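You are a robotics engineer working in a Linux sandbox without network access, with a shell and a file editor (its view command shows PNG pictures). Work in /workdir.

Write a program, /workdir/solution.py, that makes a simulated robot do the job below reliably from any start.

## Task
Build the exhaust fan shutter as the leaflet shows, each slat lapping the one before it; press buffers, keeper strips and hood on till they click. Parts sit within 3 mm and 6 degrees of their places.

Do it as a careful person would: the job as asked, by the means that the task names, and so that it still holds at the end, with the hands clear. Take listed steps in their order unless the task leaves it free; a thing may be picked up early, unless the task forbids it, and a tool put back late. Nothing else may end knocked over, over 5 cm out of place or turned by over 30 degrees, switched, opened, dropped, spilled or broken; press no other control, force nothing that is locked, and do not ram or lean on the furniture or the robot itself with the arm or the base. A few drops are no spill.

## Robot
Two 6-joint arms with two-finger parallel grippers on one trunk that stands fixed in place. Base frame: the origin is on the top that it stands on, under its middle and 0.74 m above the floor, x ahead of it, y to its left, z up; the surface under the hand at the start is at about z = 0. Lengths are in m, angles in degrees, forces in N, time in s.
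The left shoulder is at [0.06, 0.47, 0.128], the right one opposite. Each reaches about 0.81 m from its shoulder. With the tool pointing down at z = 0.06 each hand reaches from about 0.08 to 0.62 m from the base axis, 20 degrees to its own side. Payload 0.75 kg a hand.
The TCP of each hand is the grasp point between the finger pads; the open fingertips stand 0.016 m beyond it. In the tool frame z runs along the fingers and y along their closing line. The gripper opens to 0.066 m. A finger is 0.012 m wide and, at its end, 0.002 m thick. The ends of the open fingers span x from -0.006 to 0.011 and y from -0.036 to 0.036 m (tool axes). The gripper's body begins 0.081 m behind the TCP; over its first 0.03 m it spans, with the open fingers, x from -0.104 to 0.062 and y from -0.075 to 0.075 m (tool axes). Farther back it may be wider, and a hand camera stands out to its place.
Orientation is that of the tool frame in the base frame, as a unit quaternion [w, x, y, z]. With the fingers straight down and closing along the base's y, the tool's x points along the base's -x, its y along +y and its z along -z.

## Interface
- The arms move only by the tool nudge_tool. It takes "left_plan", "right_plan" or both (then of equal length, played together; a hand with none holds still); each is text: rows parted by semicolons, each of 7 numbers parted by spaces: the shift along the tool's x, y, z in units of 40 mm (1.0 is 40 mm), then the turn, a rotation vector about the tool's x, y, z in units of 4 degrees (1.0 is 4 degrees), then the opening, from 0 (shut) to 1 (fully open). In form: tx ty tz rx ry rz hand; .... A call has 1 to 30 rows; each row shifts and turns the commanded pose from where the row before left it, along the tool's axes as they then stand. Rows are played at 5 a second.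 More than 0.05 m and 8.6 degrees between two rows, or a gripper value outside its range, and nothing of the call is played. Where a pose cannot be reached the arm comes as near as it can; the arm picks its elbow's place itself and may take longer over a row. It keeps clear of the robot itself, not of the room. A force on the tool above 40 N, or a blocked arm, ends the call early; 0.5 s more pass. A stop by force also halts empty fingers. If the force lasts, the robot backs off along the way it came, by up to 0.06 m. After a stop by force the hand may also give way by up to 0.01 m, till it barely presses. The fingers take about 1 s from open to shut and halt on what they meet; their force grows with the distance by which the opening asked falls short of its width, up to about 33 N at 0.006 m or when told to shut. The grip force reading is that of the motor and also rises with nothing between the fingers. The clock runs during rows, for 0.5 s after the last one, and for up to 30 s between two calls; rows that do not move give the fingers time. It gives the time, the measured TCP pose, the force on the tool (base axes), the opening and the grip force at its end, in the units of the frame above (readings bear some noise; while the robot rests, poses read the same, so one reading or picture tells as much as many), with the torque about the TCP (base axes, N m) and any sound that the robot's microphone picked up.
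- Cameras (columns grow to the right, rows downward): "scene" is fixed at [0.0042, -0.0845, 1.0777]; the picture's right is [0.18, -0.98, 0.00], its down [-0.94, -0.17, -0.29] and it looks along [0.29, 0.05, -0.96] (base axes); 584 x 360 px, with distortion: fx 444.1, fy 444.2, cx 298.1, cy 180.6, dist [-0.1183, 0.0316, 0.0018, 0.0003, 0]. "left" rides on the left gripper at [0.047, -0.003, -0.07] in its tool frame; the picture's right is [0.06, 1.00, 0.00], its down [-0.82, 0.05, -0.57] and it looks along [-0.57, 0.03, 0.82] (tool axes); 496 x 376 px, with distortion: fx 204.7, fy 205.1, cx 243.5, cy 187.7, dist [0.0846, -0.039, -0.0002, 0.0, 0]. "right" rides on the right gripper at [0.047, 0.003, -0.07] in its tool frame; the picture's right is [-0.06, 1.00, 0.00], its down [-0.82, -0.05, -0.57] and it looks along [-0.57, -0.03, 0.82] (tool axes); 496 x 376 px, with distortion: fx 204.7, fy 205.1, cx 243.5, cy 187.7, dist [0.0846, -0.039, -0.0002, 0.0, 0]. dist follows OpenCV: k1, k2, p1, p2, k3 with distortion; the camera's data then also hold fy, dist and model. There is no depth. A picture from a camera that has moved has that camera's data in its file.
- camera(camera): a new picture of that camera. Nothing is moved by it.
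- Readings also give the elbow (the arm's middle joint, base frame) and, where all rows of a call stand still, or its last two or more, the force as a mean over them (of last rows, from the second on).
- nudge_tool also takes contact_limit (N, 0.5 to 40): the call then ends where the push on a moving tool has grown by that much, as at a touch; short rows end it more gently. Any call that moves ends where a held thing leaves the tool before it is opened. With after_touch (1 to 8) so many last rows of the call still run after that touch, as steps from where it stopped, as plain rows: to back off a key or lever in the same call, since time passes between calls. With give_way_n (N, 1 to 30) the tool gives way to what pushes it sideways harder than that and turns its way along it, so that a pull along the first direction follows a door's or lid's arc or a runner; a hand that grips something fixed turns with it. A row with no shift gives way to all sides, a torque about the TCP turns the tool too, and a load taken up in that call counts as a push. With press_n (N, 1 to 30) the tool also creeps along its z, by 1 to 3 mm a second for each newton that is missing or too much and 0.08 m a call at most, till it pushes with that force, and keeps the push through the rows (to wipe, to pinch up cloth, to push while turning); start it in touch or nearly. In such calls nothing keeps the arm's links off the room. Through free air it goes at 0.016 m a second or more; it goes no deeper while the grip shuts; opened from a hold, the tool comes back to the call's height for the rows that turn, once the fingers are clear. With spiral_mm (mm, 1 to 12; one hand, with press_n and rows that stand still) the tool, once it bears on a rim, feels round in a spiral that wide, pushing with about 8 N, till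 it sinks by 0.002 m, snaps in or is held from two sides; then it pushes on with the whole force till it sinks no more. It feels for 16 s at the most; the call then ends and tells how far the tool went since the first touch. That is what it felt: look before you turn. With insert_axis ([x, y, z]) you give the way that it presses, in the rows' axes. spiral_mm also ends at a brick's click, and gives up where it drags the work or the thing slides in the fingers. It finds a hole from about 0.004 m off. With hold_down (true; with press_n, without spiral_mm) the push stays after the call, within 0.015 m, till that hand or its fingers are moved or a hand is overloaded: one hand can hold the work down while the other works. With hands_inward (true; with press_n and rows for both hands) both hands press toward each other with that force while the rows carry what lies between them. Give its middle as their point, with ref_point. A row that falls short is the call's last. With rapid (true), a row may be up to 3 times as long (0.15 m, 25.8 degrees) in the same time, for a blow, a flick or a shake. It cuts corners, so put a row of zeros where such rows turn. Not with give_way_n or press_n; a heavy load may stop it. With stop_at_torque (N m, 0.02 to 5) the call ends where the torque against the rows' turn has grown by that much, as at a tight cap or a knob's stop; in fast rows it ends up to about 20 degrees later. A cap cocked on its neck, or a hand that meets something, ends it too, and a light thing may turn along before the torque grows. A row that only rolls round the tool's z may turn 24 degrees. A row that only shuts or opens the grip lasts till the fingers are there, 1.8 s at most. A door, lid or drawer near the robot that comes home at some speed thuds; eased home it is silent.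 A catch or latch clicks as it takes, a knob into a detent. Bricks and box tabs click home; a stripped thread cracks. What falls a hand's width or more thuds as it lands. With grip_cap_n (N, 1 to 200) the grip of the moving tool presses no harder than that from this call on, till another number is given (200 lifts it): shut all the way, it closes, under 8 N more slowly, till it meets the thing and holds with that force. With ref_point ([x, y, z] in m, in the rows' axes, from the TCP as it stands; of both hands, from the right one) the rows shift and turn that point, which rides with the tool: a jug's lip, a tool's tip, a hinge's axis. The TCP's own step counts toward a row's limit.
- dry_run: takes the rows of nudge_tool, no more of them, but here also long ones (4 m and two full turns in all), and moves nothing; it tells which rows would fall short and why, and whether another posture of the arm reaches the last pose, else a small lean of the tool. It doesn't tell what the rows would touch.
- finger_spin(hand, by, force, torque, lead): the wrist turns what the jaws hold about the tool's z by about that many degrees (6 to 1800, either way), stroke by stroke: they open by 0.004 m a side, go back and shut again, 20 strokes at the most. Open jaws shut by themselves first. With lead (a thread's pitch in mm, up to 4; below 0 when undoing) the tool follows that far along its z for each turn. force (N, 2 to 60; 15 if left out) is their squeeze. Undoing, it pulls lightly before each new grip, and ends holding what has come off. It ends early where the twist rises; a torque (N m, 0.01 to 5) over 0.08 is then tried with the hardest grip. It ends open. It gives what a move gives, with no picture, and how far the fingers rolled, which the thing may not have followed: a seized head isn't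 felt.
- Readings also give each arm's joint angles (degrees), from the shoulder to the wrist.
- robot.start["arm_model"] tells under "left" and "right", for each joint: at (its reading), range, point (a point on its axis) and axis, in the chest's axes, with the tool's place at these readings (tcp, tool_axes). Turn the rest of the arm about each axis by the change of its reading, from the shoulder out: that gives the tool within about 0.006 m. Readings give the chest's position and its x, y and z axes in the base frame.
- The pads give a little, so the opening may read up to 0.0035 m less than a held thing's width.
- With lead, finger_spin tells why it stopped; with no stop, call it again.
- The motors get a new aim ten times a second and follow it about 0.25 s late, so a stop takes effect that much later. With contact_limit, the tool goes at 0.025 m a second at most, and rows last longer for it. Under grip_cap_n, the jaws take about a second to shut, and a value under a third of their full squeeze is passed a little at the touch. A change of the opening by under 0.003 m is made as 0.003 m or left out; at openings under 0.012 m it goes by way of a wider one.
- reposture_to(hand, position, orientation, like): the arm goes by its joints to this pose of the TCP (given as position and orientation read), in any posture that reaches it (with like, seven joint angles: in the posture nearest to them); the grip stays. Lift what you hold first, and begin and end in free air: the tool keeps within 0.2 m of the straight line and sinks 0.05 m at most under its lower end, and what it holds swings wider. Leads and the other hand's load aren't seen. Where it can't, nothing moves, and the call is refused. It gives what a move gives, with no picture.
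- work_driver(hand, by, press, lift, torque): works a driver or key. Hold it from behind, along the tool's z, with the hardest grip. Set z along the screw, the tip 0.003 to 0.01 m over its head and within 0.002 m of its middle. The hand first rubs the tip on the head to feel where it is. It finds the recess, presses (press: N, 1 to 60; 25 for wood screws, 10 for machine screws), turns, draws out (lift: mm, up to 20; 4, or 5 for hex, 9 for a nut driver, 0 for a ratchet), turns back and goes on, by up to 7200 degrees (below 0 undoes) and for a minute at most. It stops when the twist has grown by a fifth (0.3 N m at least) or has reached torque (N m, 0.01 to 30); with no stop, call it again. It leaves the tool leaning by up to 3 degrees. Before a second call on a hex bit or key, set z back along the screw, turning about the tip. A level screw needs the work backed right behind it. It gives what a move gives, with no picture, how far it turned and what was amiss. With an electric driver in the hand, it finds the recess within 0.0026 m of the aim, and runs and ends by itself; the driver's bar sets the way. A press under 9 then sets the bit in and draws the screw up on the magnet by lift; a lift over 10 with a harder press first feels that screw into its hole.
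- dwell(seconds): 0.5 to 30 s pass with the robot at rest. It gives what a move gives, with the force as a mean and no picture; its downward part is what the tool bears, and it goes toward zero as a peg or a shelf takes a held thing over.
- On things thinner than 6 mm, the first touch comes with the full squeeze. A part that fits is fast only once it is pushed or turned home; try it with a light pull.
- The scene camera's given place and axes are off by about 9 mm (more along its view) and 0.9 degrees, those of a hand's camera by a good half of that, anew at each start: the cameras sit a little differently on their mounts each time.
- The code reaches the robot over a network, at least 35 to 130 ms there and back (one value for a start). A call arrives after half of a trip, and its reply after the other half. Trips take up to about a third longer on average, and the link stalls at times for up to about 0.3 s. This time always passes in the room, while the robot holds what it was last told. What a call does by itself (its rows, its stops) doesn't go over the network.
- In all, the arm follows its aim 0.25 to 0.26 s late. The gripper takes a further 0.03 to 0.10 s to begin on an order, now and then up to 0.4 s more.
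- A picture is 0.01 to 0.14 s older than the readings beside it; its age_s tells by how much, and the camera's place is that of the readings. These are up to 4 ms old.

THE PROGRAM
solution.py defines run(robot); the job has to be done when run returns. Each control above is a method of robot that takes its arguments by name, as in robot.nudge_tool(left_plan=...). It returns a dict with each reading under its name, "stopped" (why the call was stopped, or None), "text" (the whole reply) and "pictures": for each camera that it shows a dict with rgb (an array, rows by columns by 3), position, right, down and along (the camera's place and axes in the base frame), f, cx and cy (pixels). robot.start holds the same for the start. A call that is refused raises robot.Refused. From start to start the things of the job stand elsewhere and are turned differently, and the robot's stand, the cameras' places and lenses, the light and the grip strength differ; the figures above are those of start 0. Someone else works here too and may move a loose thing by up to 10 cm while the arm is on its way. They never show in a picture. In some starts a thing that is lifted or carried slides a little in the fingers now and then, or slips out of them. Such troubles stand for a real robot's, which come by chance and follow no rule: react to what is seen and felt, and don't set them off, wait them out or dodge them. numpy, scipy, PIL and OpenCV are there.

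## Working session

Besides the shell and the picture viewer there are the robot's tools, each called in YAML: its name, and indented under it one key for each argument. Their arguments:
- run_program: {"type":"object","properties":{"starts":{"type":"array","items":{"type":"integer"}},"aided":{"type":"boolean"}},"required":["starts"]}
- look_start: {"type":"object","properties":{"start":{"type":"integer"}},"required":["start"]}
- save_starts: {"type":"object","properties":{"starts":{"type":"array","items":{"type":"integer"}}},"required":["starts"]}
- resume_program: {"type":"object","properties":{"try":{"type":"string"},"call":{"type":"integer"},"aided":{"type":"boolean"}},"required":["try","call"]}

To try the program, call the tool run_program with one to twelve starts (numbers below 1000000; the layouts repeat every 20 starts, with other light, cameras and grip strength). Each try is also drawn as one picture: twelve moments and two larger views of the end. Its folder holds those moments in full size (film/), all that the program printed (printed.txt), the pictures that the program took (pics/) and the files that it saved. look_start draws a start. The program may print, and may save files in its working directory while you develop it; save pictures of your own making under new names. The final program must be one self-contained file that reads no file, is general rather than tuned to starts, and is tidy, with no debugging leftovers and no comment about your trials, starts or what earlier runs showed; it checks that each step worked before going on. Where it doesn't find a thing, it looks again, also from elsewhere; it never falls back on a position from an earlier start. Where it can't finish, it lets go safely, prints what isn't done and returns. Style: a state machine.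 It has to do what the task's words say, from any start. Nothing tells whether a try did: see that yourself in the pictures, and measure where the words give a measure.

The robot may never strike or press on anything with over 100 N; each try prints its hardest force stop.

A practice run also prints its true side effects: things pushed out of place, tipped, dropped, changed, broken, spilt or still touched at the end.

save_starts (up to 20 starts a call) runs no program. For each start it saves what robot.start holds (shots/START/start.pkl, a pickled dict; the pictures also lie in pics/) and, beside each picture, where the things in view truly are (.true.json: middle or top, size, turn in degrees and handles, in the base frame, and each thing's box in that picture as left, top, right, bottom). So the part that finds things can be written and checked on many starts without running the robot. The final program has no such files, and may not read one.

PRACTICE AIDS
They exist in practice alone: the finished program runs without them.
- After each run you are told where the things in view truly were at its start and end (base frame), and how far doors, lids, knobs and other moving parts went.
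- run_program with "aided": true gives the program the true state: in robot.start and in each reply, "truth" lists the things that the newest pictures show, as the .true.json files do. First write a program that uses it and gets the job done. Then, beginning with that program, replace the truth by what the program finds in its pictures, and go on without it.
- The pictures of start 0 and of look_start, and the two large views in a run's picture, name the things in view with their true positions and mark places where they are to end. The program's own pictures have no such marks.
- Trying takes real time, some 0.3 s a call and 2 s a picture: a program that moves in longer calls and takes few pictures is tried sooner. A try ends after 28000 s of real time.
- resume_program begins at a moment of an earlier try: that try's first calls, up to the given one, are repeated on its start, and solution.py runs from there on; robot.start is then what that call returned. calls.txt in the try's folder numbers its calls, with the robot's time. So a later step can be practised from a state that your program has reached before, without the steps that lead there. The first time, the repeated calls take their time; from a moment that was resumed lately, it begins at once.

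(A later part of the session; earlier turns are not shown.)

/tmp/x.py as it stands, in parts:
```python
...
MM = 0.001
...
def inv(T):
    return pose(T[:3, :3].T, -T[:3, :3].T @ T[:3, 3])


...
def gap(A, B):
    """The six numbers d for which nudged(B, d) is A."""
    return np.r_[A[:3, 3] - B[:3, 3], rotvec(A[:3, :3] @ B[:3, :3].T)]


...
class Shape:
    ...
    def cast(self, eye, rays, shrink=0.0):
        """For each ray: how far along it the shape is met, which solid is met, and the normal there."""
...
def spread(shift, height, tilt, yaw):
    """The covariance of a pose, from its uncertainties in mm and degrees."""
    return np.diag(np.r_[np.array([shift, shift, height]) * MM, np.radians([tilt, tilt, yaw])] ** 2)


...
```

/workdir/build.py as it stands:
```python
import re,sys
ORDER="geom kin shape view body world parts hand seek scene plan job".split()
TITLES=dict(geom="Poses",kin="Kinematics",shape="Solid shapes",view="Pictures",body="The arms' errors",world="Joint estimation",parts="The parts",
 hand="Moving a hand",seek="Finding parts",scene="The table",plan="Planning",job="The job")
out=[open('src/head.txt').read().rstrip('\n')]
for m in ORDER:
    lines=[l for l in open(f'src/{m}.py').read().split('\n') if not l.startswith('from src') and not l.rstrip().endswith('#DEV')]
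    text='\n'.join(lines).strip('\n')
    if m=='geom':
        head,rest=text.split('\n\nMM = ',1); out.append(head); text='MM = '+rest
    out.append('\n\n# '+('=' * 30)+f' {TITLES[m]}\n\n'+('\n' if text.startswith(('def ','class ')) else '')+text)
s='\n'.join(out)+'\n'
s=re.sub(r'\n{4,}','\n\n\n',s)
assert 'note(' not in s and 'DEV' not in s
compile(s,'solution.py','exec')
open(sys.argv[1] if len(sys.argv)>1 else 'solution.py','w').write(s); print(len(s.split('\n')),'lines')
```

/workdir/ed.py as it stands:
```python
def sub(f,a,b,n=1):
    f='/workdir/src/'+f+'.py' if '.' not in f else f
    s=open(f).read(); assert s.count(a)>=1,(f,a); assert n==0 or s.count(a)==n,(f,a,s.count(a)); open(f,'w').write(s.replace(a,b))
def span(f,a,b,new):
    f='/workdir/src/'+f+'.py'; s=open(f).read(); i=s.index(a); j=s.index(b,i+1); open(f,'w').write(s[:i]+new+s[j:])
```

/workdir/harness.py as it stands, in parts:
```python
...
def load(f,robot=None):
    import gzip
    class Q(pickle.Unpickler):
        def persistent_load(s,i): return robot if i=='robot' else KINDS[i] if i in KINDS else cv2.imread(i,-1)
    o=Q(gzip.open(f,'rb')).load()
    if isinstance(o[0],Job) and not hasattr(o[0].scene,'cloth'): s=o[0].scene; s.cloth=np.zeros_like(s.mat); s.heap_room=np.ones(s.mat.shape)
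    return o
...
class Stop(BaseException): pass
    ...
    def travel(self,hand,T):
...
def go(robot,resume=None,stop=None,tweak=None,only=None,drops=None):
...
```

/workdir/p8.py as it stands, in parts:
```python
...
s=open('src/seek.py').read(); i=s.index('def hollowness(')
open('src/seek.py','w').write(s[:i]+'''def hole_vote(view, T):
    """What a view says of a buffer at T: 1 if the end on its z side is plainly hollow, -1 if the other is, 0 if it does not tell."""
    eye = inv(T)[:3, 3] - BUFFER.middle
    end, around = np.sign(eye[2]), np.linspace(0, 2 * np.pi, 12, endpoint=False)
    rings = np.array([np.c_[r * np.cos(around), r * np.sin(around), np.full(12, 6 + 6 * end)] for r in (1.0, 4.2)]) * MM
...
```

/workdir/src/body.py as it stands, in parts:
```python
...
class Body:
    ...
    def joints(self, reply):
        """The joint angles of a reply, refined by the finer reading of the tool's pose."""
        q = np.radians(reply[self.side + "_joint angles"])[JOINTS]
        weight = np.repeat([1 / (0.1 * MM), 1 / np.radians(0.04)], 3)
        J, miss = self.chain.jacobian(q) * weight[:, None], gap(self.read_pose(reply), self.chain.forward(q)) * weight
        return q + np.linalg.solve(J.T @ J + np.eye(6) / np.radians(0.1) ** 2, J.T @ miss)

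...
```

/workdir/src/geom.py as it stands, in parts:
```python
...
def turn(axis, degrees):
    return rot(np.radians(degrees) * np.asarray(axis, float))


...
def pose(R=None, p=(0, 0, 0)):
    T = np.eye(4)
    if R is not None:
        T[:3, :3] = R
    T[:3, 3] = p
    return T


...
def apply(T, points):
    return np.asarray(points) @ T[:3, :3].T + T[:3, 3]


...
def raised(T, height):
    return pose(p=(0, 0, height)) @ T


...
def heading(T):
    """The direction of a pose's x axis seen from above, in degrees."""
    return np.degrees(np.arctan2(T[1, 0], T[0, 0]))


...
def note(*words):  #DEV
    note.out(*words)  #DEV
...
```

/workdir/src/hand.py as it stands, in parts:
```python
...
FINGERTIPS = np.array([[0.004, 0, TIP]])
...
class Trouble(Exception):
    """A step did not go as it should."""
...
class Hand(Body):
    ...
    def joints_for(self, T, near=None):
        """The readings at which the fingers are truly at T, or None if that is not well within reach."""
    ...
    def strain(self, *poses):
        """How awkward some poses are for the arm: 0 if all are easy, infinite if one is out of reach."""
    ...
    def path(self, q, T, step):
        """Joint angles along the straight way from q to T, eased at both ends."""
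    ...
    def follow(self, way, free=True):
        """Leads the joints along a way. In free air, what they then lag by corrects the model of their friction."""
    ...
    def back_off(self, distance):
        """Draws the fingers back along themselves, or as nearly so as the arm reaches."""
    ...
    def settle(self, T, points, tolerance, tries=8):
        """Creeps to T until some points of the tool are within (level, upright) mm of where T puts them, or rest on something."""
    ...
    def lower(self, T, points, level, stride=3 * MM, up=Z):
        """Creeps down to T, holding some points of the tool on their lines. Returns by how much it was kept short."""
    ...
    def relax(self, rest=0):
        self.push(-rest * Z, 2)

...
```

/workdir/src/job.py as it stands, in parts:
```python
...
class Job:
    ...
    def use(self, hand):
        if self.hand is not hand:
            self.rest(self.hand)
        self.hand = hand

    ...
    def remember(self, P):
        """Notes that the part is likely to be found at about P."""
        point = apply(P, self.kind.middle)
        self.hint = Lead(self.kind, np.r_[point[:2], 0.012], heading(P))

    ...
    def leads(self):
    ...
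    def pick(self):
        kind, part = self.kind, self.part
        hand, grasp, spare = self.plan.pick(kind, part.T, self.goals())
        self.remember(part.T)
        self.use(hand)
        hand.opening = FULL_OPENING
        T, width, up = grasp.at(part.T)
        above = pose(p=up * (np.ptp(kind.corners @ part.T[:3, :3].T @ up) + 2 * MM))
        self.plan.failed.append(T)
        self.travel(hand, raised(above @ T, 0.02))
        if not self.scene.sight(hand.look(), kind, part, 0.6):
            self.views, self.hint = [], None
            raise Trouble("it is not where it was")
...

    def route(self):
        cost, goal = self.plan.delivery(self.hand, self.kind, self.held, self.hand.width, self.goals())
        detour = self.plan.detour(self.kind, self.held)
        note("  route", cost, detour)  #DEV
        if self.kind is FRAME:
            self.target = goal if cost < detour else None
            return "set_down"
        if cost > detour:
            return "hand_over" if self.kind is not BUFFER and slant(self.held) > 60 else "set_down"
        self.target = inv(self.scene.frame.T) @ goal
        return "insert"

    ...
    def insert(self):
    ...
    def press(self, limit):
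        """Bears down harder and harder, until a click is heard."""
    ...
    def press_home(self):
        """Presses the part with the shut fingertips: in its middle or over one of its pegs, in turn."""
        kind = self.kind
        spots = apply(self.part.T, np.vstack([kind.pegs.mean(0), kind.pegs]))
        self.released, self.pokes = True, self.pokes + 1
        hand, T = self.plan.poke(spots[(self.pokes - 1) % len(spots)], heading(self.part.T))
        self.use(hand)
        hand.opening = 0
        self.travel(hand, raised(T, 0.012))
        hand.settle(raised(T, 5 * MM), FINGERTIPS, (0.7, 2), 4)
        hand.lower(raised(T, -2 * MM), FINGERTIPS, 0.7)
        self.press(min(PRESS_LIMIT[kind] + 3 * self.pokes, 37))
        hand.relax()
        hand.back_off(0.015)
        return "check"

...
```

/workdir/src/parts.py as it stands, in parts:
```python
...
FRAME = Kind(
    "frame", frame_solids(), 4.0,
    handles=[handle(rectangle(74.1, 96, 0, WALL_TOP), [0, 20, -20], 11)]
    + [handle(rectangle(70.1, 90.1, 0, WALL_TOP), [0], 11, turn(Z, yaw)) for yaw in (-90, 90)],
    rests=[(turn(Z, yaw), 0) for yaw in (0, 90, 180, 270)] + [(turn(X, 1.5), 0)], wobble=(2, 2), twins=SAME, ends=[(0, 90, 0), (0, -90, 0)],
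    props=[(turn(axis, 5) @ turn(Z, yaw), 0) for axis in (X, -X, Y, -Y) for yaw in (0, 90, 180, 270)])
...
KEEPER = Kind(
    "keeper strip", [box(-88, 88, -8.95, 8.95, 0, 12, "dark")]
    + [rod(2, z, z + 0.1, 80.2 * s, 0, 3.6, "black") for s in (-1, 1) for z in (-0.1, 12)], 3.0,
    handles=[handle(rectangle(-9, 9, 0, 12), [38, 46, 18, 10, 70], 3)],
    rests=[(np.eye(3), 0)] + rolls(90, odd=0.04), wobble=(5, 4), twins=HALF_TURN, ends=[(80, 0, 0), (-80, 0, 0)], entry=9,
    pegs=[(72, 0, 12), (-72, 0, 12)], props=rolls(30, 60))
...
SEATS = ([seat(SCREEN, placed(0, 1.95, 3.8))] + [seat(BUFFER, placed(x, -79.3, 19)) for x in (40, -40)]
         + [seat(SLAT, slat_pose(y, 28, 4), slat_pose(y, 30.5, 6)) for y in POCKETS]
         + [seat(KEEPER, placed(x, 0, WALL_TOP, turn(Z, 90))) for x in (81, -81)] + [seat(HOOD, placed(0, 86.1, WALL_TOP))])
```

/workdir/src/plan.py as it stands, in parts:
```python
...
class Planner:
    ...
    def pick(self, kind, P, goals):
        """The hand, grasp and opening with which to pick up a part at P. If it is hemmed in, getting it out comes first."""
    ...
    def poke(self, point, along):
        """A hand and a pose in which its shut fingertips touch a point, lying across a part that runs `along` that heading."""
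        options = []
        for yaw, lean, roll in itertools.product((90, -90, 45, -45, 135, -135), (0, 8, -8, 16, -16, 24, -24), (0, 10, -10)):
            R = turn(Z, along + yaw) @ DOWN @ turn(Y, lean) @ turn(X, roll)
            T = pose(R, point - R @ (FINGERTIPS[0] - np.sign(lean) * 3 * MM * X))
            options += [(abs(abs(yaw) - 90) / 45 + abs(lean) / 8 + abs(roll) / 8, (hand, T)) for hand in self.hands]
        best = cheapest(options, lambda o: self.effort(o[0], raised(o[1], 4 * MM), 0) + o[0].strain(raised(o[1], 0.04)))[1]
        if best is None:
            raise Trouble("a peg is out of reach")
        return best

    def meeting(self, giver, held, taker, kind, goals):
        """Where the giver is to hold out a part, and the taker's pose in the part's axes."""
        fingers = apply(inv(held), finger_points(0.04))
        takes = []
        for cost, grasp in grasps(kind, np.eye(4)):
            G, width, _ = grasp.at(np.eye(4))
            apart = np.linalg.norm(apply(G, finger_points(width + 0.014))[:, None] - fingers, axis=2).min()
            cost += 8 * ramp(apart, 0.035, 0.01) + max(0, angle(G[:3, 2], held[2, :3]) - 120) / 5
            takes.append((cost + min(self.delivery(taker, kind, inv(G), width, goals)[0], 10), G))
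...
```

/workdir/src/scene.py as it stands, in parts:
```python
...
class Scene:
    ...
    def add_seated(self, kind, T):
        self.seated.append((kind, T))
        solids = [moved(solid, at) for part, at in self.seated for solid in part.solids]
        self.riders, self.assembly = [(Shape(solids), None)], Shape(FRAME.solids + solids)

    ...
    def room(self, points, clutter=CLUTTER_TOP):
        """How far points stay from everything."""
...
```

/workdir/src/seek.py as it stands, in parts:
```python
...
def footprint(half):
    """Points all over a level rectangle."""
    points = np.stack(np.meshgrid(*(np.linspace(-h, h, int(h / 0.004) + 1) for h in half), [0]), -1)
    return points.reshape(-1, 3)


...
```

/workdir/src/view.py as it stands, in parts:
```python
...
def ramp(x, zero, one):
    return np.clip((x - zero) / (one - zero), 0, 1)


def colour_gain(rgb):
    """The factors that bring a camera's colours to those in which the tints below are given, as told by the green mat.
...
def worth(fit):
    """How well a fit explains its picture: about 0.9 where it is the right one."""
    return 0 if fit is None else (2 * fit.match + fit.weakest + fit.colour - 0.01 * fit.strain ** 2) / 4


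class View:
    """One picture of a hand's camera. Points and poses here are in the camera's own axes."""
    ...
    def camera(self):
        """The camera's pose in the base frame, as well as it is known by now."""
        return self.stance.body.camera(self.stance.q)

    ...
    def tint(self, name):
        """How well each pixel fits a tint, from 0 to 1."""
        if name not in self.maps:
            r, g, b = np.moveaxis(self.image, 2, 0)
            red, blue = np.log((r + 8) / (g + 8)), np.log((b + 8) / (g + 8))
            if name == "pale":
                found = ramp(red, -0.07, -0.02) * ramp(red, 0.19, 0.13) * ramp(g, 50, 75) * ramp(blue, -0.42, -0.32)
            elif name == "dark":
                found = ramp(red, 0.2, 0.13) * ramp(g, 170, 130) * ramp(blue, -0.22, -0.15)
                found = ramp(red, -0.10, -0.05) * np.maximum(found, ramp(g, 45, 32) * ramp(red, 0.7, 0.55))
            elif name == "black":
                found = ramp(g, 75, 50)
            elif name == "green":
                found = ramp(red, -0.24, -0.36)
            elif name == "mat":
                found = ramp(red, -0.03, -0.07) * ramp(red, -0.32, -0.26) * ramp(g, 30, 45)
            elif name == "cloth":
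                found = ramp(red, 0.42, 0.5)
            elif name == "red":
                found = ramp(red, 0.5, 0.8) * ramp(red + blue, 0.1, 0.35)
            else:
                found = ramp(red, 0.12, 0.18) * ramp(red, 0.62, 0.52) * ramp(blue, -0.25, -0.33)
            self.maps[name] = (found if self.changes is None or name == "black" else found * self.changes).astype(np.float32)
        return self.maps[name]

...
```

```bash
cd /workdir; cat > t84.py <<'EOF'
import sys,glob,json,pickle
from harness import *
st=pickle.load(open('shots/808/start.pkl','rb'))
g=colour_gain(st['pictures']['right']['rgb']); print(g)
rows=[]
for n in (651,721,806,808):
    p=dict(st['pictures']['right']); p['rgb']=cv2.imread(f'runs/047_start808/pics/{n}_right.png')[:,:,::-1].copy()
    v=View(p,g); r,gg,b=np.moveaxis(v.image,2,0); red,blue=np.log((r+8)/(gg+8)),np.log((b+8)/(gg+8))
    im=lambda a:np.dstack([(np.clip(a,0,1)*255).astype(np.uint8)]*3)
    rows.append(np.hstack([np.clip(v.image*1.5,0,255).astype(np.uint8)[:,:,::-1],im(v.tint('dark')),im(ramp(red+blue,-0.4,0))]))
    if n==651:
        for name,(x,y) in dict(mat1=(250,60),mat2=(330,80),mat3=(300,130),mat4=(330,180),mat5=(150,20),keep1=(220,125),keep2=(270,175),keep3=(235,148),foot=(420,120)).items():
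            print(name,v.image[y,x].round(),red[y-1:y+2,x-1:x+2].mean().round(3),blue[y-1:y+2,x-1:x+2].mean().round(3))
cv2.imwrite('v/m.png',np.vstack(rows))
EOF
python t84.py; sed -n '/^def leads/,$p' src/seek.py;  sed -n '/def sought/,/def jacobian/p' src/view.py
```

```text
[1.05 1.12 1.18]
mat1 [84. 90. 76.] -0.068 -0.161
mat2 [ 93. 103.  87.] -0.093 -0.158
mat3 [105. 115.  98.] -0.088 -0.159
mat4 [39. 31. 21.] 0.193 -0.272
mat5 [89. 99. 81.] -0.09 -0.177
keep1 [68. 64. 60.] 0.057 -0.053
keep2 [95. 89. 86.] 0.055 -0.039
keep3 [89. 83. 79.] 0.064 -0.039
foot [20. 18. 15.] 0.111 -0.092
def leads(view, kind, shape, room, near=None, foot=0.007):
    """Spots at which a view has something of the tint and outline of a kind's shape, the likeliest first.

    What is seen against ground where `room` leaves none does not count."""
    cell, level = (2 * MM if kind is BUFFER else 3 * MM), foot + kind.size[2] / 2
    spots = grid(*(TABLE if near is None else (near[:2] - 0.24, near[:2] + 0.24)), cell)
    tint, seen = tint_at(view, shape.tint, spots, level)
    eye = view.camera[:3, 3]
    ground = eye + (np.insert(spots.reshape(-1, 2), 2, level, 1) - eye) * eye[2] / (eye[2] - level)
    tint = (np.where(seen, tint, UNSEEN) * (room(ground) > 2 * MM).reshape(seen.shape)).astype(np.float32)
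    yaws, kernels = zip(*templates(shape, cell))
    scores = np.array([cv2.GaussianBlur(cv2.filter2D(tint, -1, kernel), (0, 0), 0.8) for kernel in kernels])
    best, found = scores.max(0), []
    if near is not None:
        best[np.linalg.norm(spots - near[:2], axis=2) > 0.12] = 0
    for _ in range(14):
        at = np.unravel_index(best.argmax(), best.shape)
        lead = Lead(kind, np.r_[spots[at], level], yaws[scores[:, at[0], at[1]].argmax()], best[at], view)
        local = (spots - spots[at]) @ turn(Z, lead.yaw)[:2, :2]
        best[np.all(np.abs(local) < kind.size[:2] * (0.75, 0.5) + 0.006, 2)] = 0
        if kind in STRIPS:
            # The edge of a wide thing answers to the filter too, but has the tint on one side.
            sides = [np.all(np.abs(local - (0, side * 0.035)) < (0.06, 0.012), 2) for side in (-1, 1)]
            lead.score -= 0.5 * np.ptp([tint[side].sum() / max(side.sum(), 1) for side in sides])
        found += [lead] * bool(lead.score > 0.27)
    return found


def merit(view, kind, fit):
    """A fit's worth, less something if the part's pins are not where it puts them."""
    if fit is None:
        return 0
    pixels = view.project(apply(fit.T, kind.pins))
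    black = view.read(view.tint("black"), pixels)[view.shows(pixels)]
    return worth(fit) - 0.15 * np.sum(1 - black) / max(len(black), 1)


def unlike(kind, A, B):
    """Whether a kind lies in another way at A than at B."""
    if kind is BUFFER:
        return abs(A[:3, 2] @ B[:3, 2]) < 0.8
    return min(np.linalg.norm(gap(A, B @ twin)[3:]) for twin in kind.twins) > np.radians(35)


def leaning(kind, T):
    """How surely a part at T lies in none of its usual ways, but against something."""
    if kind in STRIPS:
        return ramp(min(angle(R[2, 1:], T[2, 1:3]) for R, _ in kind.rests), 20, 32)
    return kind is FRAME and tilt(T) > 1


def oddness(kind, T):
    """How unusual it is for a kind to lie as at T."""
    return max(kind.rests, key=lambda rest: rest[0][2] @ T[2, :3])[1] + 0.04 * leaning(kind, T)


def other_rests(kind, T):
    """The other ways in which a kind can lie where T has it."""
    if kind in STRIPS and leaning(kind, T) > 0.5:
        return [T[:3, :3] @ turn(axis, 180) for axis in (X, Y, Z)]
    along, across = T[:3, 0], unit(np.cross(Z, T[:3, 0] + 1e-3 * T[:3, 2]))
    base = np.c_[along, across, np.cross(along, across)] if kind in STRIPS else np.eye(3) if kind is BUFFER else T[:3, :3]
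    return [Rotation.from_matrix(base @ R).as_matrix() for R, _ in kind.rests]


def standing(T, shift, yaw):
    """The place of the frame flat on the table at about T, known to `shift` mm and `yaw` degrees."""
    return Place(pose(turn(Z, heading(T)), T[:3, 3] * (1, 1, 0)), spread(shift, 0.2, 0.05, yaw))


def resting(kind, R, middle, shift, lax=1):
    """The place of a part that lies about as R turns it, with its middle known to `shift` mm; `lax` times as loosely as usual."""
    if kind is FRAME and not leaning(kind, R):
        return standing(pose(R, middle), shift, 4)
    doubt = spread(shift, shift, 1, 15 if kind is BUFFER else 4)
    across = unit(np.cross(Z, R[:, 0] + 1e-3 * R[:, 2]))
    axes = np.c_[np.cross(across, Z), across]
    doubt[3:, 3:] += axes @ np.diag((lax * np.radians(kind.wobble)) ** 2) @ axes.T
    return Place(pose(R, middle - R @ kind.middle), doubt)


def hole_vote(view, T):
    """What a view says of a buffer at T: 1 if the end on its z side is plainly hollow, -1 if the other is, 0 if it does not tell."""
    eye = inv(T)[:3, 3] - BUFFER.middle
    end, around = np.sign(eye[2]), np.linspace(0, 2 * np.pi, 12, endpoint=False)
    rings = np.array([np.c_[r * np.cos(around), r * np.sin(around), np.full(12, 6 + 6 * end)] for r in (1.0, 4.2)]) * MM
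    middle, rim = np.median(view.read(view.image, view.project(apply(T, rings))), 1) + 8
    pixels = BUFFER.size[0] * (abs(eye[2]) - 6 * MM) / (eye @ eye) * view.focal[0]
    plain = ramp(pixels, 5, 11) * ramp(np.log(rim[0] / rim[1]), 0.55, 0.7)
    return end * plain * np.clip(np.log(rim[0] / middle[0]) / 0.2 - 1, -1, 1)
    def sought(self, name, blur=0.0):
        """A tint, less what known things account for. Pale things on pale ones show only by what has changed."""
        if (name, blur) not in self.maps:
            found = self.tint(name)
            if name in self.known and (name != "pale" or self.changes is None):
                found = found * (1 - cv2.dilate(self.known[name], np.ones((5, 5))))
            self.maps[name, blur] = cv2.GaussianBlur(found, (0, 0), blur) if blur else found
        return self.maps[name, blur]

    def discount(self, shape, T):
        """Notes which pixels a known shape at T accounts for."""
        self.maps = {}
        for solid, tint in enumerate(shape.tints[:-1]):
            points = apply(T, np.linspace(shape.heads[shape.owner == solid], shape.tails[shape.owner == solid], 5).reshape(-1, 3))
            self.fill(self.known.setdefault(tint, np.zeros_like(self.free)), points[points[:, 2] > 0.01], 1)

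    def keep_changes(self, earlier, motion, level):
        """Blanks the tints wherever an earlier view from about the same place shows the same.

        `motion` takes what lies at the height `level` back to where it lay then."""
        height, width = self.free.shape
        camera = self.camera
        rays = self.rays(np.stack(np.meshgrid(np.arange(width), np.arange(height)), -1)) @ camera[:3, :3].T
        points = camera[:3, 3] + rays * (level - camera[2, 3]) / np.minimum(rays[:, 2:], -1e-3)
        pixels = earlier.project(apply(inv(earlier.camera) @ motion, points)).reshape(height, width, 2)
        steps = [np.abs(np.log((self.image + 20) / (self.read(earlier.image, pixels + shift) + 20))).max(2)
                 for shift in itertools.product((-0.8, 0, 0.8), repeat=2)]
        changes = np.where(earlier.shows(pixels), ramp(np.min(steps, 0), 0.03, 0.09), 1).astype(np.float32)
        self.changes, self.maps = cv2.medianBlur(changes, 3), {}

    def edges(self, shape, T, blockers, spacing):
        """The edge points of a shape at T that no blocker hides, in its own axes. A blocker with no place rides on the shape."""
        points, across, rim = shape.edges(inv(T)[:3, 3], spacing / self.focal[0])
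        seen = self.shows(self.project(apply(T, points)))
        for other, place in blockers:
            place = T if place is None else place
            eye = inv(place)[:3, 3]
            seen &= other.cast(eye, apply(inv(place) @ T, points) - eye, -0.7 * MM)[0] > 1
        return points[seen], across[seen] / self.focal[0], rim[seen]

    def search(self, shape, T, spread, blockers, rng):
        """A few shifts of T, drawn within the covariance `spread`, at which the rims part the tint from the rest."""
        points, across, rim = self.edges(shape, T, blockers, shape.spacing)
        if rim.sum() < 8:
            return []
        root = np.linalg.cholesky(spread + 1e-12 * np.eye(6))
        jac = self.jacobian(T, points[rim], across[rim])[0] @ root
        picks = np.searchsorted(np.cumsum(leverage(jac)), (np.arange(90) + 0.5) / 90 * len(jac))
        points, across, jac = points[rim][picks] @ T[:3, :3].T, across[rim][picks] @ T[:3, :3].T, jac[picks]
        draws = rng.normal(size=(1500, 6)) * rng.uniform(0.3, 1.5, (1500, 1))
        for blur in (4.0, 3.0, 2.0, 1.2, 1.2):
            shifts = draws @ root.T
            turned = Rotation.from_rotvec(shifts[:, 3:]).as_matrix().transpose(0, 2, 1)
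            inner, outer = (self.project((points + s * (blur + 0.5) * across) @ turned + (T[:3, 3] + shifts[:, None, :3]))
                            for s in (-1, 1))
            image = self.sought(shape.tint, blur * 0.7)
            contrast = (self.read(image, inner) - self.read(image, outer)) * (self.shows(inner) & self.shows(outer))
            best = np.argsort(0.006 * (draws ** 2).sum(1) - contrast.mean(1))
            kept = []
            for draw in draws[best[:150]]:
                if all(np.abs(jac @ (draw - other)).mean() > 0.7 * blur for other in kept) and len(kept) < 10:
                    kept.append(draw)
            local = np.linalg.cholesky(np.linalg.inv(jac.T @ jac / len(jac) / (0.6 * blur) ** 2 + 6 * np.eye(6)))
            draws = np.vstack([kept] + [k + rng.normal(size=(n, 6)) @ local.T * rng.uniform(0.3, 1, (n, 1))
                                        for k, n in zip(kept, (200, 120, 80) + (40,) * 7)])
        return [root @ draw for draw in kept[:3]]

    def jacobian(self, T, points, across):
```

View /workdir/v/m.png

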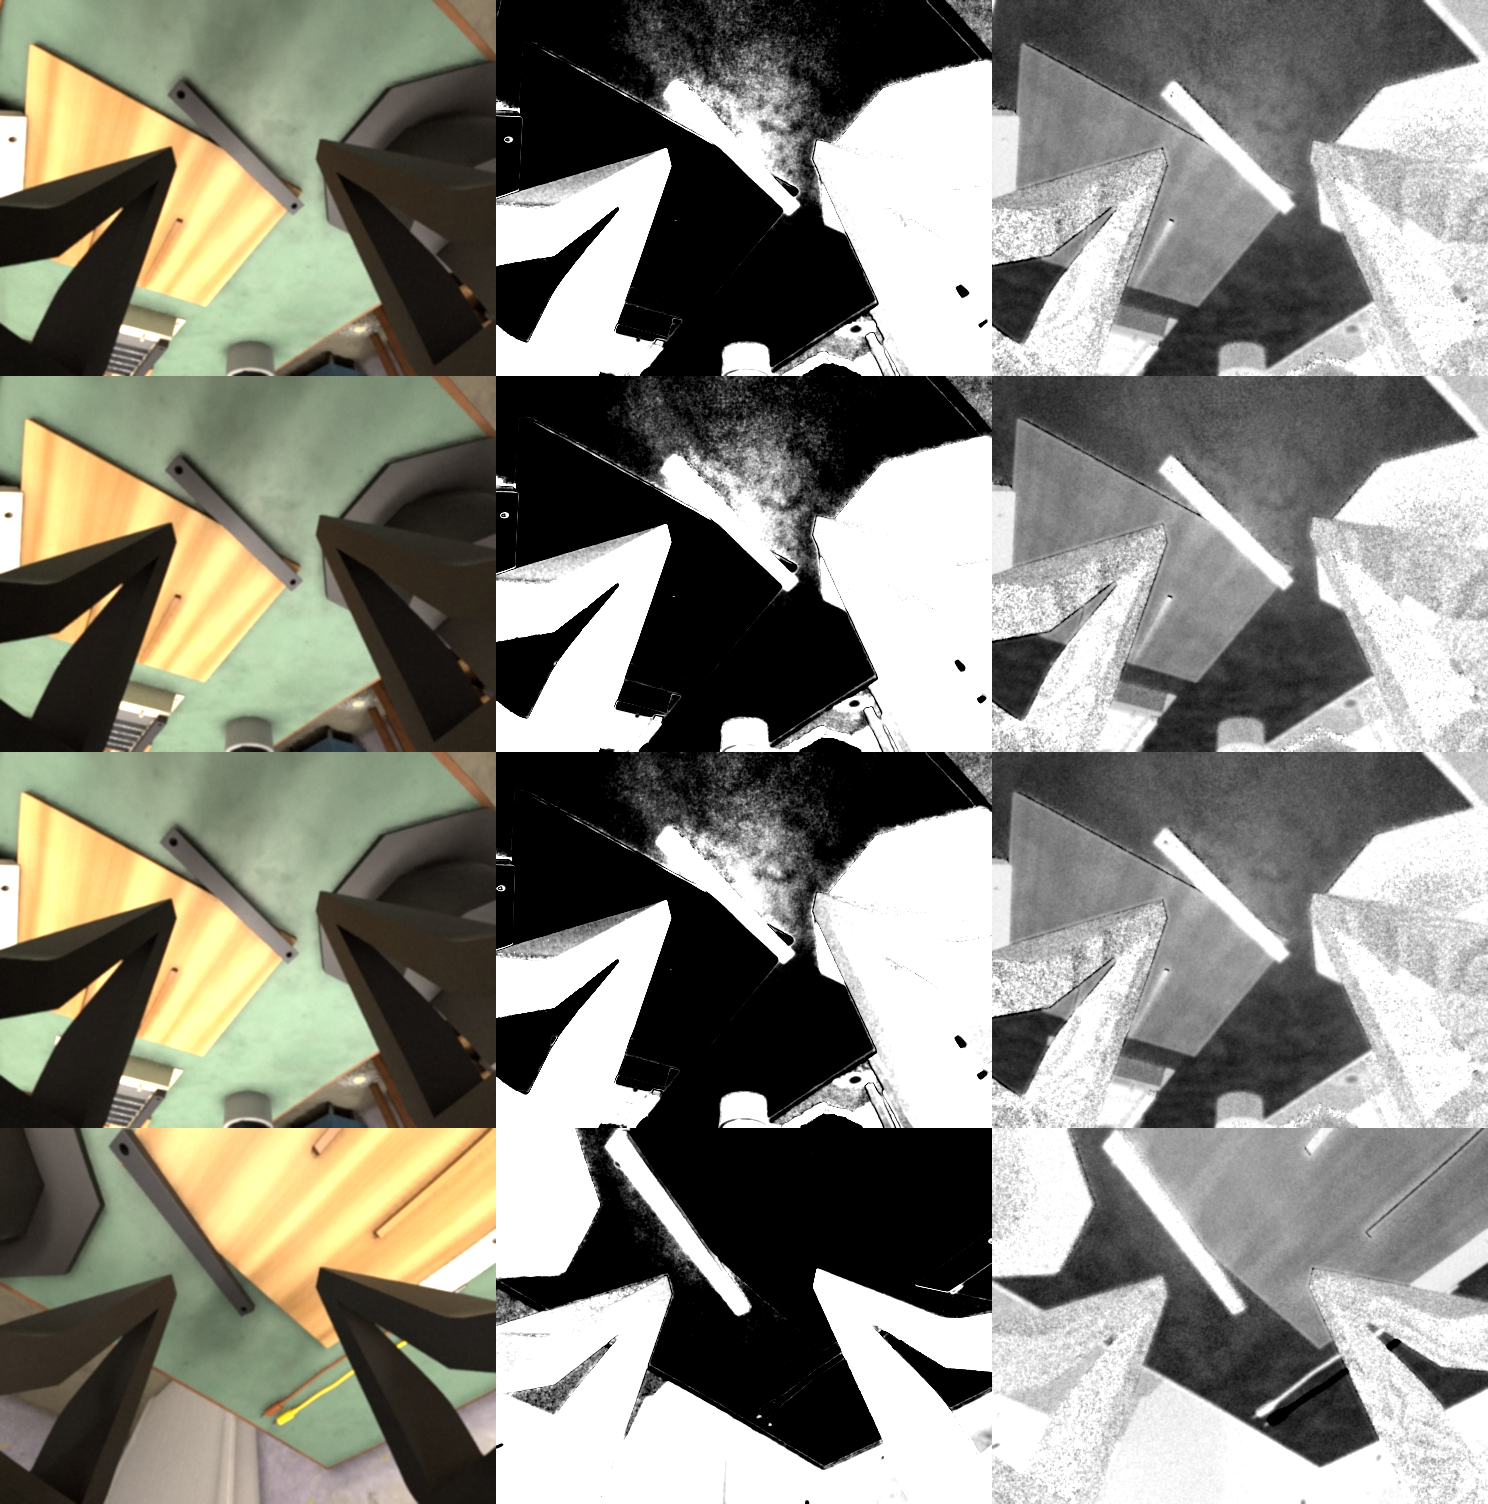

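```bash
cd /workdir; cat > p18.py <<'EOF'
from ed import sub
sub('view','''found = ramp(red, 0.2, 0.13) * ramp(g, 170, 130) * ramp(blue, -0.22, -0.15)
''','''found = ramp(red, 0.2, 0.13) * ramp(g, 170, 130) * ramp(blue, -0.22, -0.15) * ramp(red + blue, -0.22, -0.14)
''')
sub('plan','''    def meeting(self, giver''','''    def way_out(self, hand, T, kind, P):
        """The level shift by which fingertips at T drag a part at P to where it has the most room."""
        corners = apply(P, kind.shape.corners)
        lying = pose(turn(Z, heading(P)), np.r_[apply(P, kind.middle)[:2], corners[:, 2].min() + 4 * MM])
        half = np.ptp(apply(inv(lying), corners), axis=0)[:2] / 2

        def cramped(shift):
            way = np.vstack([apply(lying, footprint(half)) + share * shift for share in (0.3, 0.6)])
            there = apply(lying, footprint(half + 0.014)) + shift
            return hand.strain(pose(p=shift) @ T) + sum(10 * np.mean(self.scene.room(points) < 0) for points in (way, there))

        return min((length * turn(Z, yaw) @ X for length in (0.02, 0.035) for yaw in range(0, 360, 30)), key=cramped)

    def meeting(self, giver''')
sub('plan','''raise Trouble("a peg is out of reach")''','''raise Trouble("the fingertips do not reach it")''')
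sub('job','''        kind, part = self.kind, self.part
        hand, grasp, spare = self.plan.pick(''','''        kind, part = self.kind, self.part
        if self.plan.blocked > 1 and kind is not FRAME:
            return "drag_clear"
        hand, grasp, spare = self.plan.pick(''')
sub('job','''    def route(self):
''','''    def touch(self, point):
        """Sets a hand's shut fingertips on a point of the part."""
        hand, T = self.plan.poke(point, heading(self.part.T))
        self.use(hand)
        hand.opening = 0
        self.travel(hand, raised(T, 0.012))
        hand.settle(raised(T, 5 * MM), FINGERTIPS, (0.7, 2), 4)
        hand.lower(raised(T, -2 * MM), FINGERTIPS, 0.7)
        return hand

    def drag_clear(self):
        """Drags a part that leaves the fingers no room a little way out, with the fingertips on its top."""
        kind, P = self.kind, self.part.T
        self.plan.blocked = 1
        self.remember(P)
        above = apply(P, kind.middle) + 0.1 * Z
        hand = self.touch(above - Z * kind.shape.cast(apply(inv(P), above), -P[2:3, :3])[0][0])
        shift = pose(p=self.plan.way_out(hand, hand.T, kind, P))
        note("  drag", shift[:3, 3], hand.force)  #DEV
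        bearing = raised(hand.T, -4 * MM)
        hand.follow(hand.path(hand.joints_for(bearing, hand.q), shift @ bearing, 4 * MM), free=False)
        note("  dragged", gap(hand.T, bearing) * 1e3, hand.force)  #DEV
        self.remember(shift @ P)
        hand.relax()
        hand.back_off(0.03)
        return "find"

    def route(self):
''')
sub('job','''        hand, T = self.plan.poke(spots[(self.pokes - 1) % len(spots)], heading(self.part.T))
        self.use(hand)
        hand.opening = 0
        self.travel(hand, raised(T, 0.012))
        hand.settle(raised(T, 5 * MM), FINGERTIPS, (0.7, 2), 4)
        hand.lower(raised(T, -2 * MM), FINGERTIPS, 0.7)
        self.press(''','''        hand = self.touch(spots[(self.pokes - 1) % len(spots)])
        self.press(''')
EOF
python p18.py && cat > t85.py <<'EOF'
import sys,glob
from harness import *
from multiprocessing import Pool
def old_tint(v):
    r, g, b = np.moveaxis(v.image, 2, 0)
    red, blue = np.log((r + 8) / (g + 8)), np.log((b + 8) / (g + 8))
    found = ramp(red, 0.2, 0.13) * ramp(g, 170, 130) * ramp(blue, -0.22, -0.15)
    found = ramp(red, -0.10, -0.05) * np.maximum(found, ramp(g, 45, 32) * ramp(red, 0.7, 0.55))
    return (found if v.changes is None else found*v.changes).astype(np.float32)
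def one(f):
    v,rest=load(f)
    if not rest or rest[0] is not KEEPER: return None
    ex='examine' in f
    if not ex and rest[1] is None: return None
    T=inv(v.camera)@rest[1] if ex else rest[1].T
    out=[]
    for old in(1,0):
        v.maps={}
        if old: v.maps['dark']=old_tint(v)
        fit=v.fit(KEEPER.shape,T,spread(1.5,1.5,1.5,1.5))
        p=apply(v.camera@T,KEEPER.middle); s=0
        if ex: s=max([l.score for l in leads(v,KEEPER,KEEPER.shape,lambda p:np.ones(len(p)),p) if np.linalg.norm(l.point-p)<0.03]+[0])
        out+=[worth(fit),s]
    return f,ex,*out
fs=[]
for d in glob.glob('runs/04[26]_*'):
    lines=[l for l in open(d+'/detail.txt') if re.match(r'\d+\s+(examine keeper|held|sight keeper)',l)] if (re:=__import__('re')) else 0
    st=[int(l.split()[0]) for l in open(d+'/detail.txt') if 'STATE' in l and 'keeper' in l]
    if not st: continue
    for f in sorted(glob.glob(d+'/dbg/*.pkl')):
        n=int(os.path.basename(f)[:4])
        if st[0]<=n<=st[-1] and ('examine' in f or 'held' in f and n%3==0): fs.append(f)
with Pool(3) as p: R=[r for r in p.map(one,fs) if r]
for ex in(1,0):
    A=np.array([r[2:] for r in R if r[1]==ex]); print(ex,len(A)); print(np.percentile(A,[0,5,25,50,75],axis=0)); d=A[:,2:]-A[:,:2]; print(np.percentile(d,[0,2,10,50,90,100],axis=0).round(3))
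for r in sorted(R,key=lambda r:r[4]-r[2])[:6]+sorted(R,key=lambda r:r[5]-r[3])[:4]: print(r[0],np.array(r[2:]))
EOF
(timeout 900 python t85.py > t85.out 2>&1 &) ; cat > solution.py <<'EOF'
import sys; sys.path.insert(0,'/workdir')
import harness as H, pickle
class Wrap:
    def __init__(s,r): s.r=r; s.start=pickle.load(open('/workdir/shots/808/start.pkl','rb')); s.Refused=r.Refused
    def __getattr__(s,n): return getattr(s.r,n)
def tweak(job,state):
    for hand in job.hands:
        hand.reply=hand.robot.nudge_tool(**{hand.side+'_plan':'0 0 0 0 0 0 1;0 0 0 0 0 0 1'}); hand.q=hand.joints(hand.reply); hand.command=hand.sent=hand.q.copy()
    for seat in H.SEATS[:10]: job.scene.add_seated(seat.kind,seat.T)
def run(robot):
    H.go(Wrap(robot), tweak=tweak)
EOF
```

```text
(no output)
```

resume_program:
  try: "047_start808"
  call: 861
  aided: false

```text
start 808: the program ran to its end; ended at 2188 s after 240 calls; force stops 0; side effects: none; picture: runs/050_start808/film.png
truly, at the start (base frame, m): shutter frame middle [0.306, 0.036, 0.022], turned -88.0 degrees; shutter slat middle [0.184, 0.26, 0.024], turned -86.0 degrees; shutter slat middle [0.248, 0.265, 0.024], turned -86.0 degrees; shutter slat middle [0.312, 0.27, 0.024], turned -86.0 degrees; shutter slat middle [0.376, 0.274, 0.024], turned -86.0 degrees; shutter slat middle [0.44, 0.279, 0.024], turned -86.0 degrees; insect screen middle [0.297, -0.182, 0.024], turned -18.0 degrees; keeper strip middle [0.275, -0.317, 0.015], turned -90.0 degrees; keeper strip middle [0.244, -0.395, 0.014], turned -106.0 degrees; rain hood middle [0.456, -0.256, 0.011], turned 90.0 degrees; trim board middle [0.3, -0.255, 0.008], turned -90.0 degrees; slat board middle [0.313, 0.27, 0.011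], turned -86.0 degrees; leaflet middle [0.585, 0.025, 0.133], turned -90.0 degrees; brown plug middle [0.477, -0.268, 0.006], turned -1.0 degrees; yellow plug middle [0.504, -0.268, 0.006], turned 0.0 degrees; brown lead middle [0.475, -0.395, 0.003]
truly, at the end (base frame, m): shutter frame middle [0.277, 0.045, 0.022], turned 180.0 degrees; shutter slat middle [0.276, -0.005, 0.033], turned 179.0 degrees; shutter slat middle [0.278, 0.107, 0.033], turned 180.0 degrees; shutter slat middle [0.278, 0.079, 0.033], turned 180.0 degrees; shutter slat middle [0.278, 0.022, 0.033], turned 179.0 degrees; shutter slat middle [0.277, 0.051, 0.033], turned 179.0 degrees; insect screen middle [0.278, 0.043, 0.012], turned 0.0 degrees; keeper strip middle [0.196, 0.046, 0.04], turned 0.0 degrees; keeper strip middle [0.358, 0.045, 0.04], turned 180.0 degrees; rain hood middle [0.28, -0.095, 0.007], turned 2.0 degrees; slat board middle [0.313, 0.27, 0.011], turned -86.0 degrees; trim board middle [0.3, -0.255, 0.008], turned -90.0 degrees; brown lead middle [0.476, -0.395, 0.003]; brown plug middle [0.479, -0.268, 0.006], turned -1.0 degrees; yellow lead middle [0.505, -0.395, 0.003]; yellow plug middle [0.504, -0.268, 0.006], turned 0.0 degrees
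24 frame, find: not found
31 frame, find: not found
42 frame, find: not found
61 frame, find: not found
74 frame, find: not found
99 frame, find: not found
116 frame, find: not found
129 frame, find: not found
178 frame, pick: something is in the fingers' way
203 hood, pick: something is in the fingers' way
235 hood, pick: the fingers did not close on it as they should
235 Not done: hood
end: seated 10 calls 240 t 2187.9 real 994 cpu 239 MB 269
```

```bash
cd /workdir; python build.py; cat t85.out; grep -v "lower\|vantage" runs/050_start808/detail.txt | cut -c1-230 | head -150
```

```text
2329 lines
1 143
[[0.1  0.   0.04 0.  ]
 [0.16 0.   0.09 0.  ]
 [0.79 0.42 0.79 0.66]
 [0.86 0.66 0.86 0.82]
 [0.92 0.81 0.91 0.84]]
[[-0.11 -0.54]
 [-0.09 -0.28]
 [-0.04  0.  ]
 [-0.    0.01]
 [ 0.    0.26]
 [ 0.02  0.43]]
0 78
[[0.73 0.   0.73 0.  ]
 [0.77 0.   0.77 0.  ]
 [0.82 0.   0.82 0.  ]
 [0.87 0.   0.86 0.  ]
 [0.9  0.   0.9  0.  ]]
[[-0.07  0.  ]
 [-0.02  0.  ]
 [-0.01  0.  ]
 [-0.    0.  ]
 [ 0.    0.  ]
 [ 0.01  0.  ]]
runs/046_start621/dbg/0917_267_examine.pkl [0.21 0.   0.1  0.  ]
runs/046_start621/dbg/0913_265_examine.pkl [0.22 0.54 0.11 0.  ]
runs/046_start621/dbg/0795_245_examine.pkl [0.16 0.   0.07 0.  ]
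runs/046_start621/dbg/0674_225_examine.pkl [0.15 0.   0.06 0.  ]
runs/046_start621/dbg/0875_259_examine.pkl [0.15 0.   0.07 0.  ]
runs/046_start621/dbg/0748_236_examine.pkl [0.31 0.   0.23 0.  ]
runs/046_start621/dbg/0913_265_examine.pkl [0.22 0.54 0.11 0.  ]
runs/046_start621/dbg/0915_266_examine.pkl [0.26 0.31 0.2  0.  ]
runs/046_start621/dbg/0750_237_examine.pkl [0.46 0.29 0.46 0.  ]
runs/046_start718/dbg/0469_163_examine.pkl [0.2  0.29 0.14 0.  ]
2 STATE begin frame 10 t=1555.1 real=3
3 STATE survey frame 10 t=1556.6 real=4
24 STATE find frame 10 t=1584.1 real=45
24   leads []
24 PRINT frame, find: not found
24 STATE recover frame 10 t=1584.1 real=48
26 STATE survey frame 10 t=1590.7 real=56
31 STATE find frame 10 t=1601.3 real=71
31   leads []
31 PRINT frame, find: not found
31 STATE recover frame 10 t=1601.3 real=72
33 STATE survey frame 10 t=1604.9 real=76
42 STATE find frame 10 t=1622.5 real=100
42   leads []
42 PRINT frame, find: not found
42 STATE recover frame 10 t=1622.5 real=101
44 STATE survey frame 10 t=1626.8 real=105
61 STATE find frame 10 t=1655.7 real=146
61   leads []
61 PRINT frame, find: not found
61 STATE recover frame 10 t=1655.7 real=148
63 STATE survey frame 10 t=1661.0 real=153
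74 STATE find frame 10 t=1679.0 real=180
74   leads []
74 PRINT frame, find: not found
74 STATE recover frame 10 t=1679.0 real=181
76 STATE survey frame 10 t=1683.4 real=186
93 STATE find frame 10 t=1717.6 real=235
93   leads [(0.44, [0.197, 0.035]), (0.27, [0.167, 0.047])]
96   examine frame 0.467 162 0.343 [27, 27, 27, 26, 24, 24] at [201, 34, 25] 175 5
99 PRINT frame, find: not found
99 STATE recover frame 10 t=1763.4 real=302
101 STATE survey frame 10 t=1766.5 real=304
116 STATE find frame 10 t=1789.3 real=328
116   leads []
116 PRINT frame, find: not found
116 STATE recover frame 10 t=1789.3 real=330
118 STATE survey frame 10 t=1794.4 real=335
129 STATE find frame 10 t=1812.3 real=361
129   leads []
129 PRINT frame, find: not found
129 STATE recover frame 10 t=1812.3 real=362
131 STATE survey frame 10 t=1816.6 real=368
148 STATE find frame 10 t=1850.4 real=419
148   leads [(0.52, [0.206, 0.032]), (0.33, [0.188, 0.047])]
151   examine frame 0.48 168 0.354 [28, 28, 27, 25, 24, 21] at [220, 36, 26] 176 5
154   examine frame 0.439 174 0.564 [86, 61, 61, 48, 48, 47] at [231, 44, 22] 179 7
156   examine frame 0.424 0 0.851 [87, 87, 87, 87, 69, 44, 43] at [239, 37, 21] -179 8
156   sight frame W0.93 m0.93 w0.86 c1.00 s1.1 n212 [29.8  4.9  4.3  0.6 -3.7  1.1]
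156   sight frame W0.76 m0.78 w0.57 c0.93 s1.3 n171 [25.9  5.2  6.1 -2.8 -2.5  0.9]
156 STATE calibrate frame 10 t=1929.6 real=604
158   sight frame W0.90 m0.94 w0.89 c1.00 s4.1 n207 [-4.6 -1.9 -4.5  1.1  0.  -0.5]
160   sight frame W0.86 m0.90 w0.84 c0.99 s4.3 n207 [-6.7 -1.9 -2.2  1.4  0.5 -2.1]
164   sight frame W0.87 m0.88 w0.74 c1.00 s1.7 n144 [15.6  7.  -3.6  2.  -5.3  1.3]
166   sight frame W0.95 m0.96 w0.91 c1.00 s1.4 n166 [-0.7 -2.1 -1.7 -0.5 -0.1  0.4]
166 STATE pick frame 10 t=1986.5 real=672
166   pick left 3.31 -1 0 -10 0 0 0.013
169   sight frame W0.94 m0.97 w0.93 c0.99 s2.9 n191 [ 3.3  1.1  3.8  1.  -0.9  0.2]
178 PRINT frame, pick: something is in the fingers' way
178 STATE recover frame 10 t=2010.0 real=709
180 STATE find frame 10 t=2012.8 real=712
180   leads []
182   examine frame 0.543 0 0.899 [91, 90, 90, 61, 42, 40] at [272, 43, 22] 180 1
184   examine frame 0.626 0 0.895 [91, 90, 90, 90, 65, 46, 43] at [271, 43, 21] 180 1
184   sight frame W0.94 m0.93 w0.91 c1.00 s1.2 n219 [-1.2  0.4 -2.7 -0.1  0.7  0. ]
184   sight frame W0.93 m0.94 w0.85 c1.00 s0.9 n152 [-0.4  0.8 -2.6 -0.4  0.2 -0.1]
184 STATE calibrate frame 10 t=2036.0 real=776
186   sight frame W0.92 m0.94 w0.81 c1.00 s1.1 n190 [ 0.3  0.  -0.4 -0.1  0.4  0. ]
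188   sight frame W0.95 m0.96 w0.91 c1.00 s0.8 n208 [-0.1 -0.6 -0.3 -0.3  0.   0. ]
191   sight frame W0.88 m0.89 w0.74 c1.00 s0.5 n148 [ 0.   0.2  0.   0.3  0.1 -0. ]
193   sight frame W0.94 m0.95 w0.88 c1.00 s0.9 n168 [-0.2  0.  -0.  -0.2  0.4  0.1]
193 STATE find hood 10 t=2079.8 real=830
193   leads [(0.56, [0.272, -0.064]), (0.32, [0.455, -0.34]), (0.32, [0.458, -0.454]), (0.3, [0.212, -0.589])]
195   examine hood 0.6 0 0.957 [96, 95, 84, 84, 80, 79, 79, 77, 69] at [275, -62, 17] 1 5
197   examine hood 0.713 0 0.951 [94, 94, 93, 80, 79, 78, 76, 74, 73, 69] at [275, -62, 17] 1 1
197   sight hood W0.96 m0.96 w0.94 c0.97 s0.1 n217 [-0.3  0.5 -0.1  0.5  0.1 -0.2]
197   sight hood W0.94 m0.95 w0.88 c1.00 s0.3 n167 [-0.4 -0.   0.8 -0.5  0.9 -0.1]
197   check [[-92.0, 20.2, -34.0], [88.0, 22.2, -34.5]] 0.498 False
197 STATE pick hood 10 t=2090.4 real=849
197   pick right 14.2 -1 0.046 0 0 0 0.007
199   sight hood W0.82 m0.82 w0.66 c0.99 s1.7 n239 [ 1.   0.8 -1.2  0.5 -0.4 -0.1]
203 PRINT hood, pick: something is in the fingers' way
203 STATE recover hood 10 t=2101.4 real=866
205 STATE find hood 10 t=2104.2 real=869
205   leads [(0.32, [0.455, -0.337]), (0.31, [0.452, -0.454]), (0.31, [0.458, -0.409]), (0.28, [0.209, -0.595])]
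207   examine hood 0.61 0 0.93 [96, 96, 86, 82, 74, 74, 70, 63, 54] at [276, -63, 20] 1 5
209   examine hood 0.723 0 0.935 [94, 93, 93, 78, 77, 76, 76, 74, 73, 72] at [275, -63, 18] 1 1
209   sight hood W0.94 m0.93 w0.89 c1.00 s0.2 n209 [-0.   0.5 -0.8  0.3 -0.2 -0.1]
209   sight hood W0.95 m0.95 w0.90 c1.00 s0.8 n117 [-0.2 -3.   0.7 -5.9  0.3  0.1]
209   check [[-92.1, 20.6, -33.4], [87.9, 22.6, -34.7]] 0.814 False
209 STATE pick hood 10 t=2114.8 real=891
209 STATE drag_clear hood 10 t=2114.8 real=891
217   drag [-0.   -0.04  0.  ] [0.2 3.1 4.3]
218   dragged [  0.16 -34.82  -0.61   0.9   -3.46   1.09] [ 2.3  3.  -0.3]
220 STATE find hood 10 t=2135.3 real=916
220   leads [(0.33, [0.455, -0.34]), (0.32, [0.452, -0.454]), (0.3, [0.458, -0.409]), (0.29, [0.209, -0.595])]
222   examine hood 0.603 6 0.829 [84, 83, 83, 64, 63, 60, 59, 59, 54] at [276, -95, 7] 3 104
224   examine hood 0.683 6 0.863 [85, 84, 84, 84, 78, 67, 67, 67, 62, 56] at [276, -96, 8] 2 104
224   sight hood W0.87 m0.88 w0.73 c1.00 s0.2 n169 [-0.5 -0.1 -0.6 -0.1  0.1 -0. ]
224   sight hood W0.83 m0.82 w0.71 c0.99 s0.2 n188 [-0.2  0.1 -0.9 -0.1 -0.3  0. ]
224   check [[-92.1, 36.0, -22.7], [87.8, 40.2, -23.0]] 104 False
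224 STATE pick hood 10 t=2147.4 real=939
224   pick right 14 1 0.046 0 7 0 0.007
226   sight hood W0.95 m0.96 w0.88 c1.00 s0.5 n207 [-0.5  0.2  0.3 -0.   0.2  0. ]
235   grip 29.7 37
235 PRINT hood, pick: the fingers did not close on it as they should
235 STATE give_up hood 10 t=2173.4 real=976
235 PRINT Not done: hood
```

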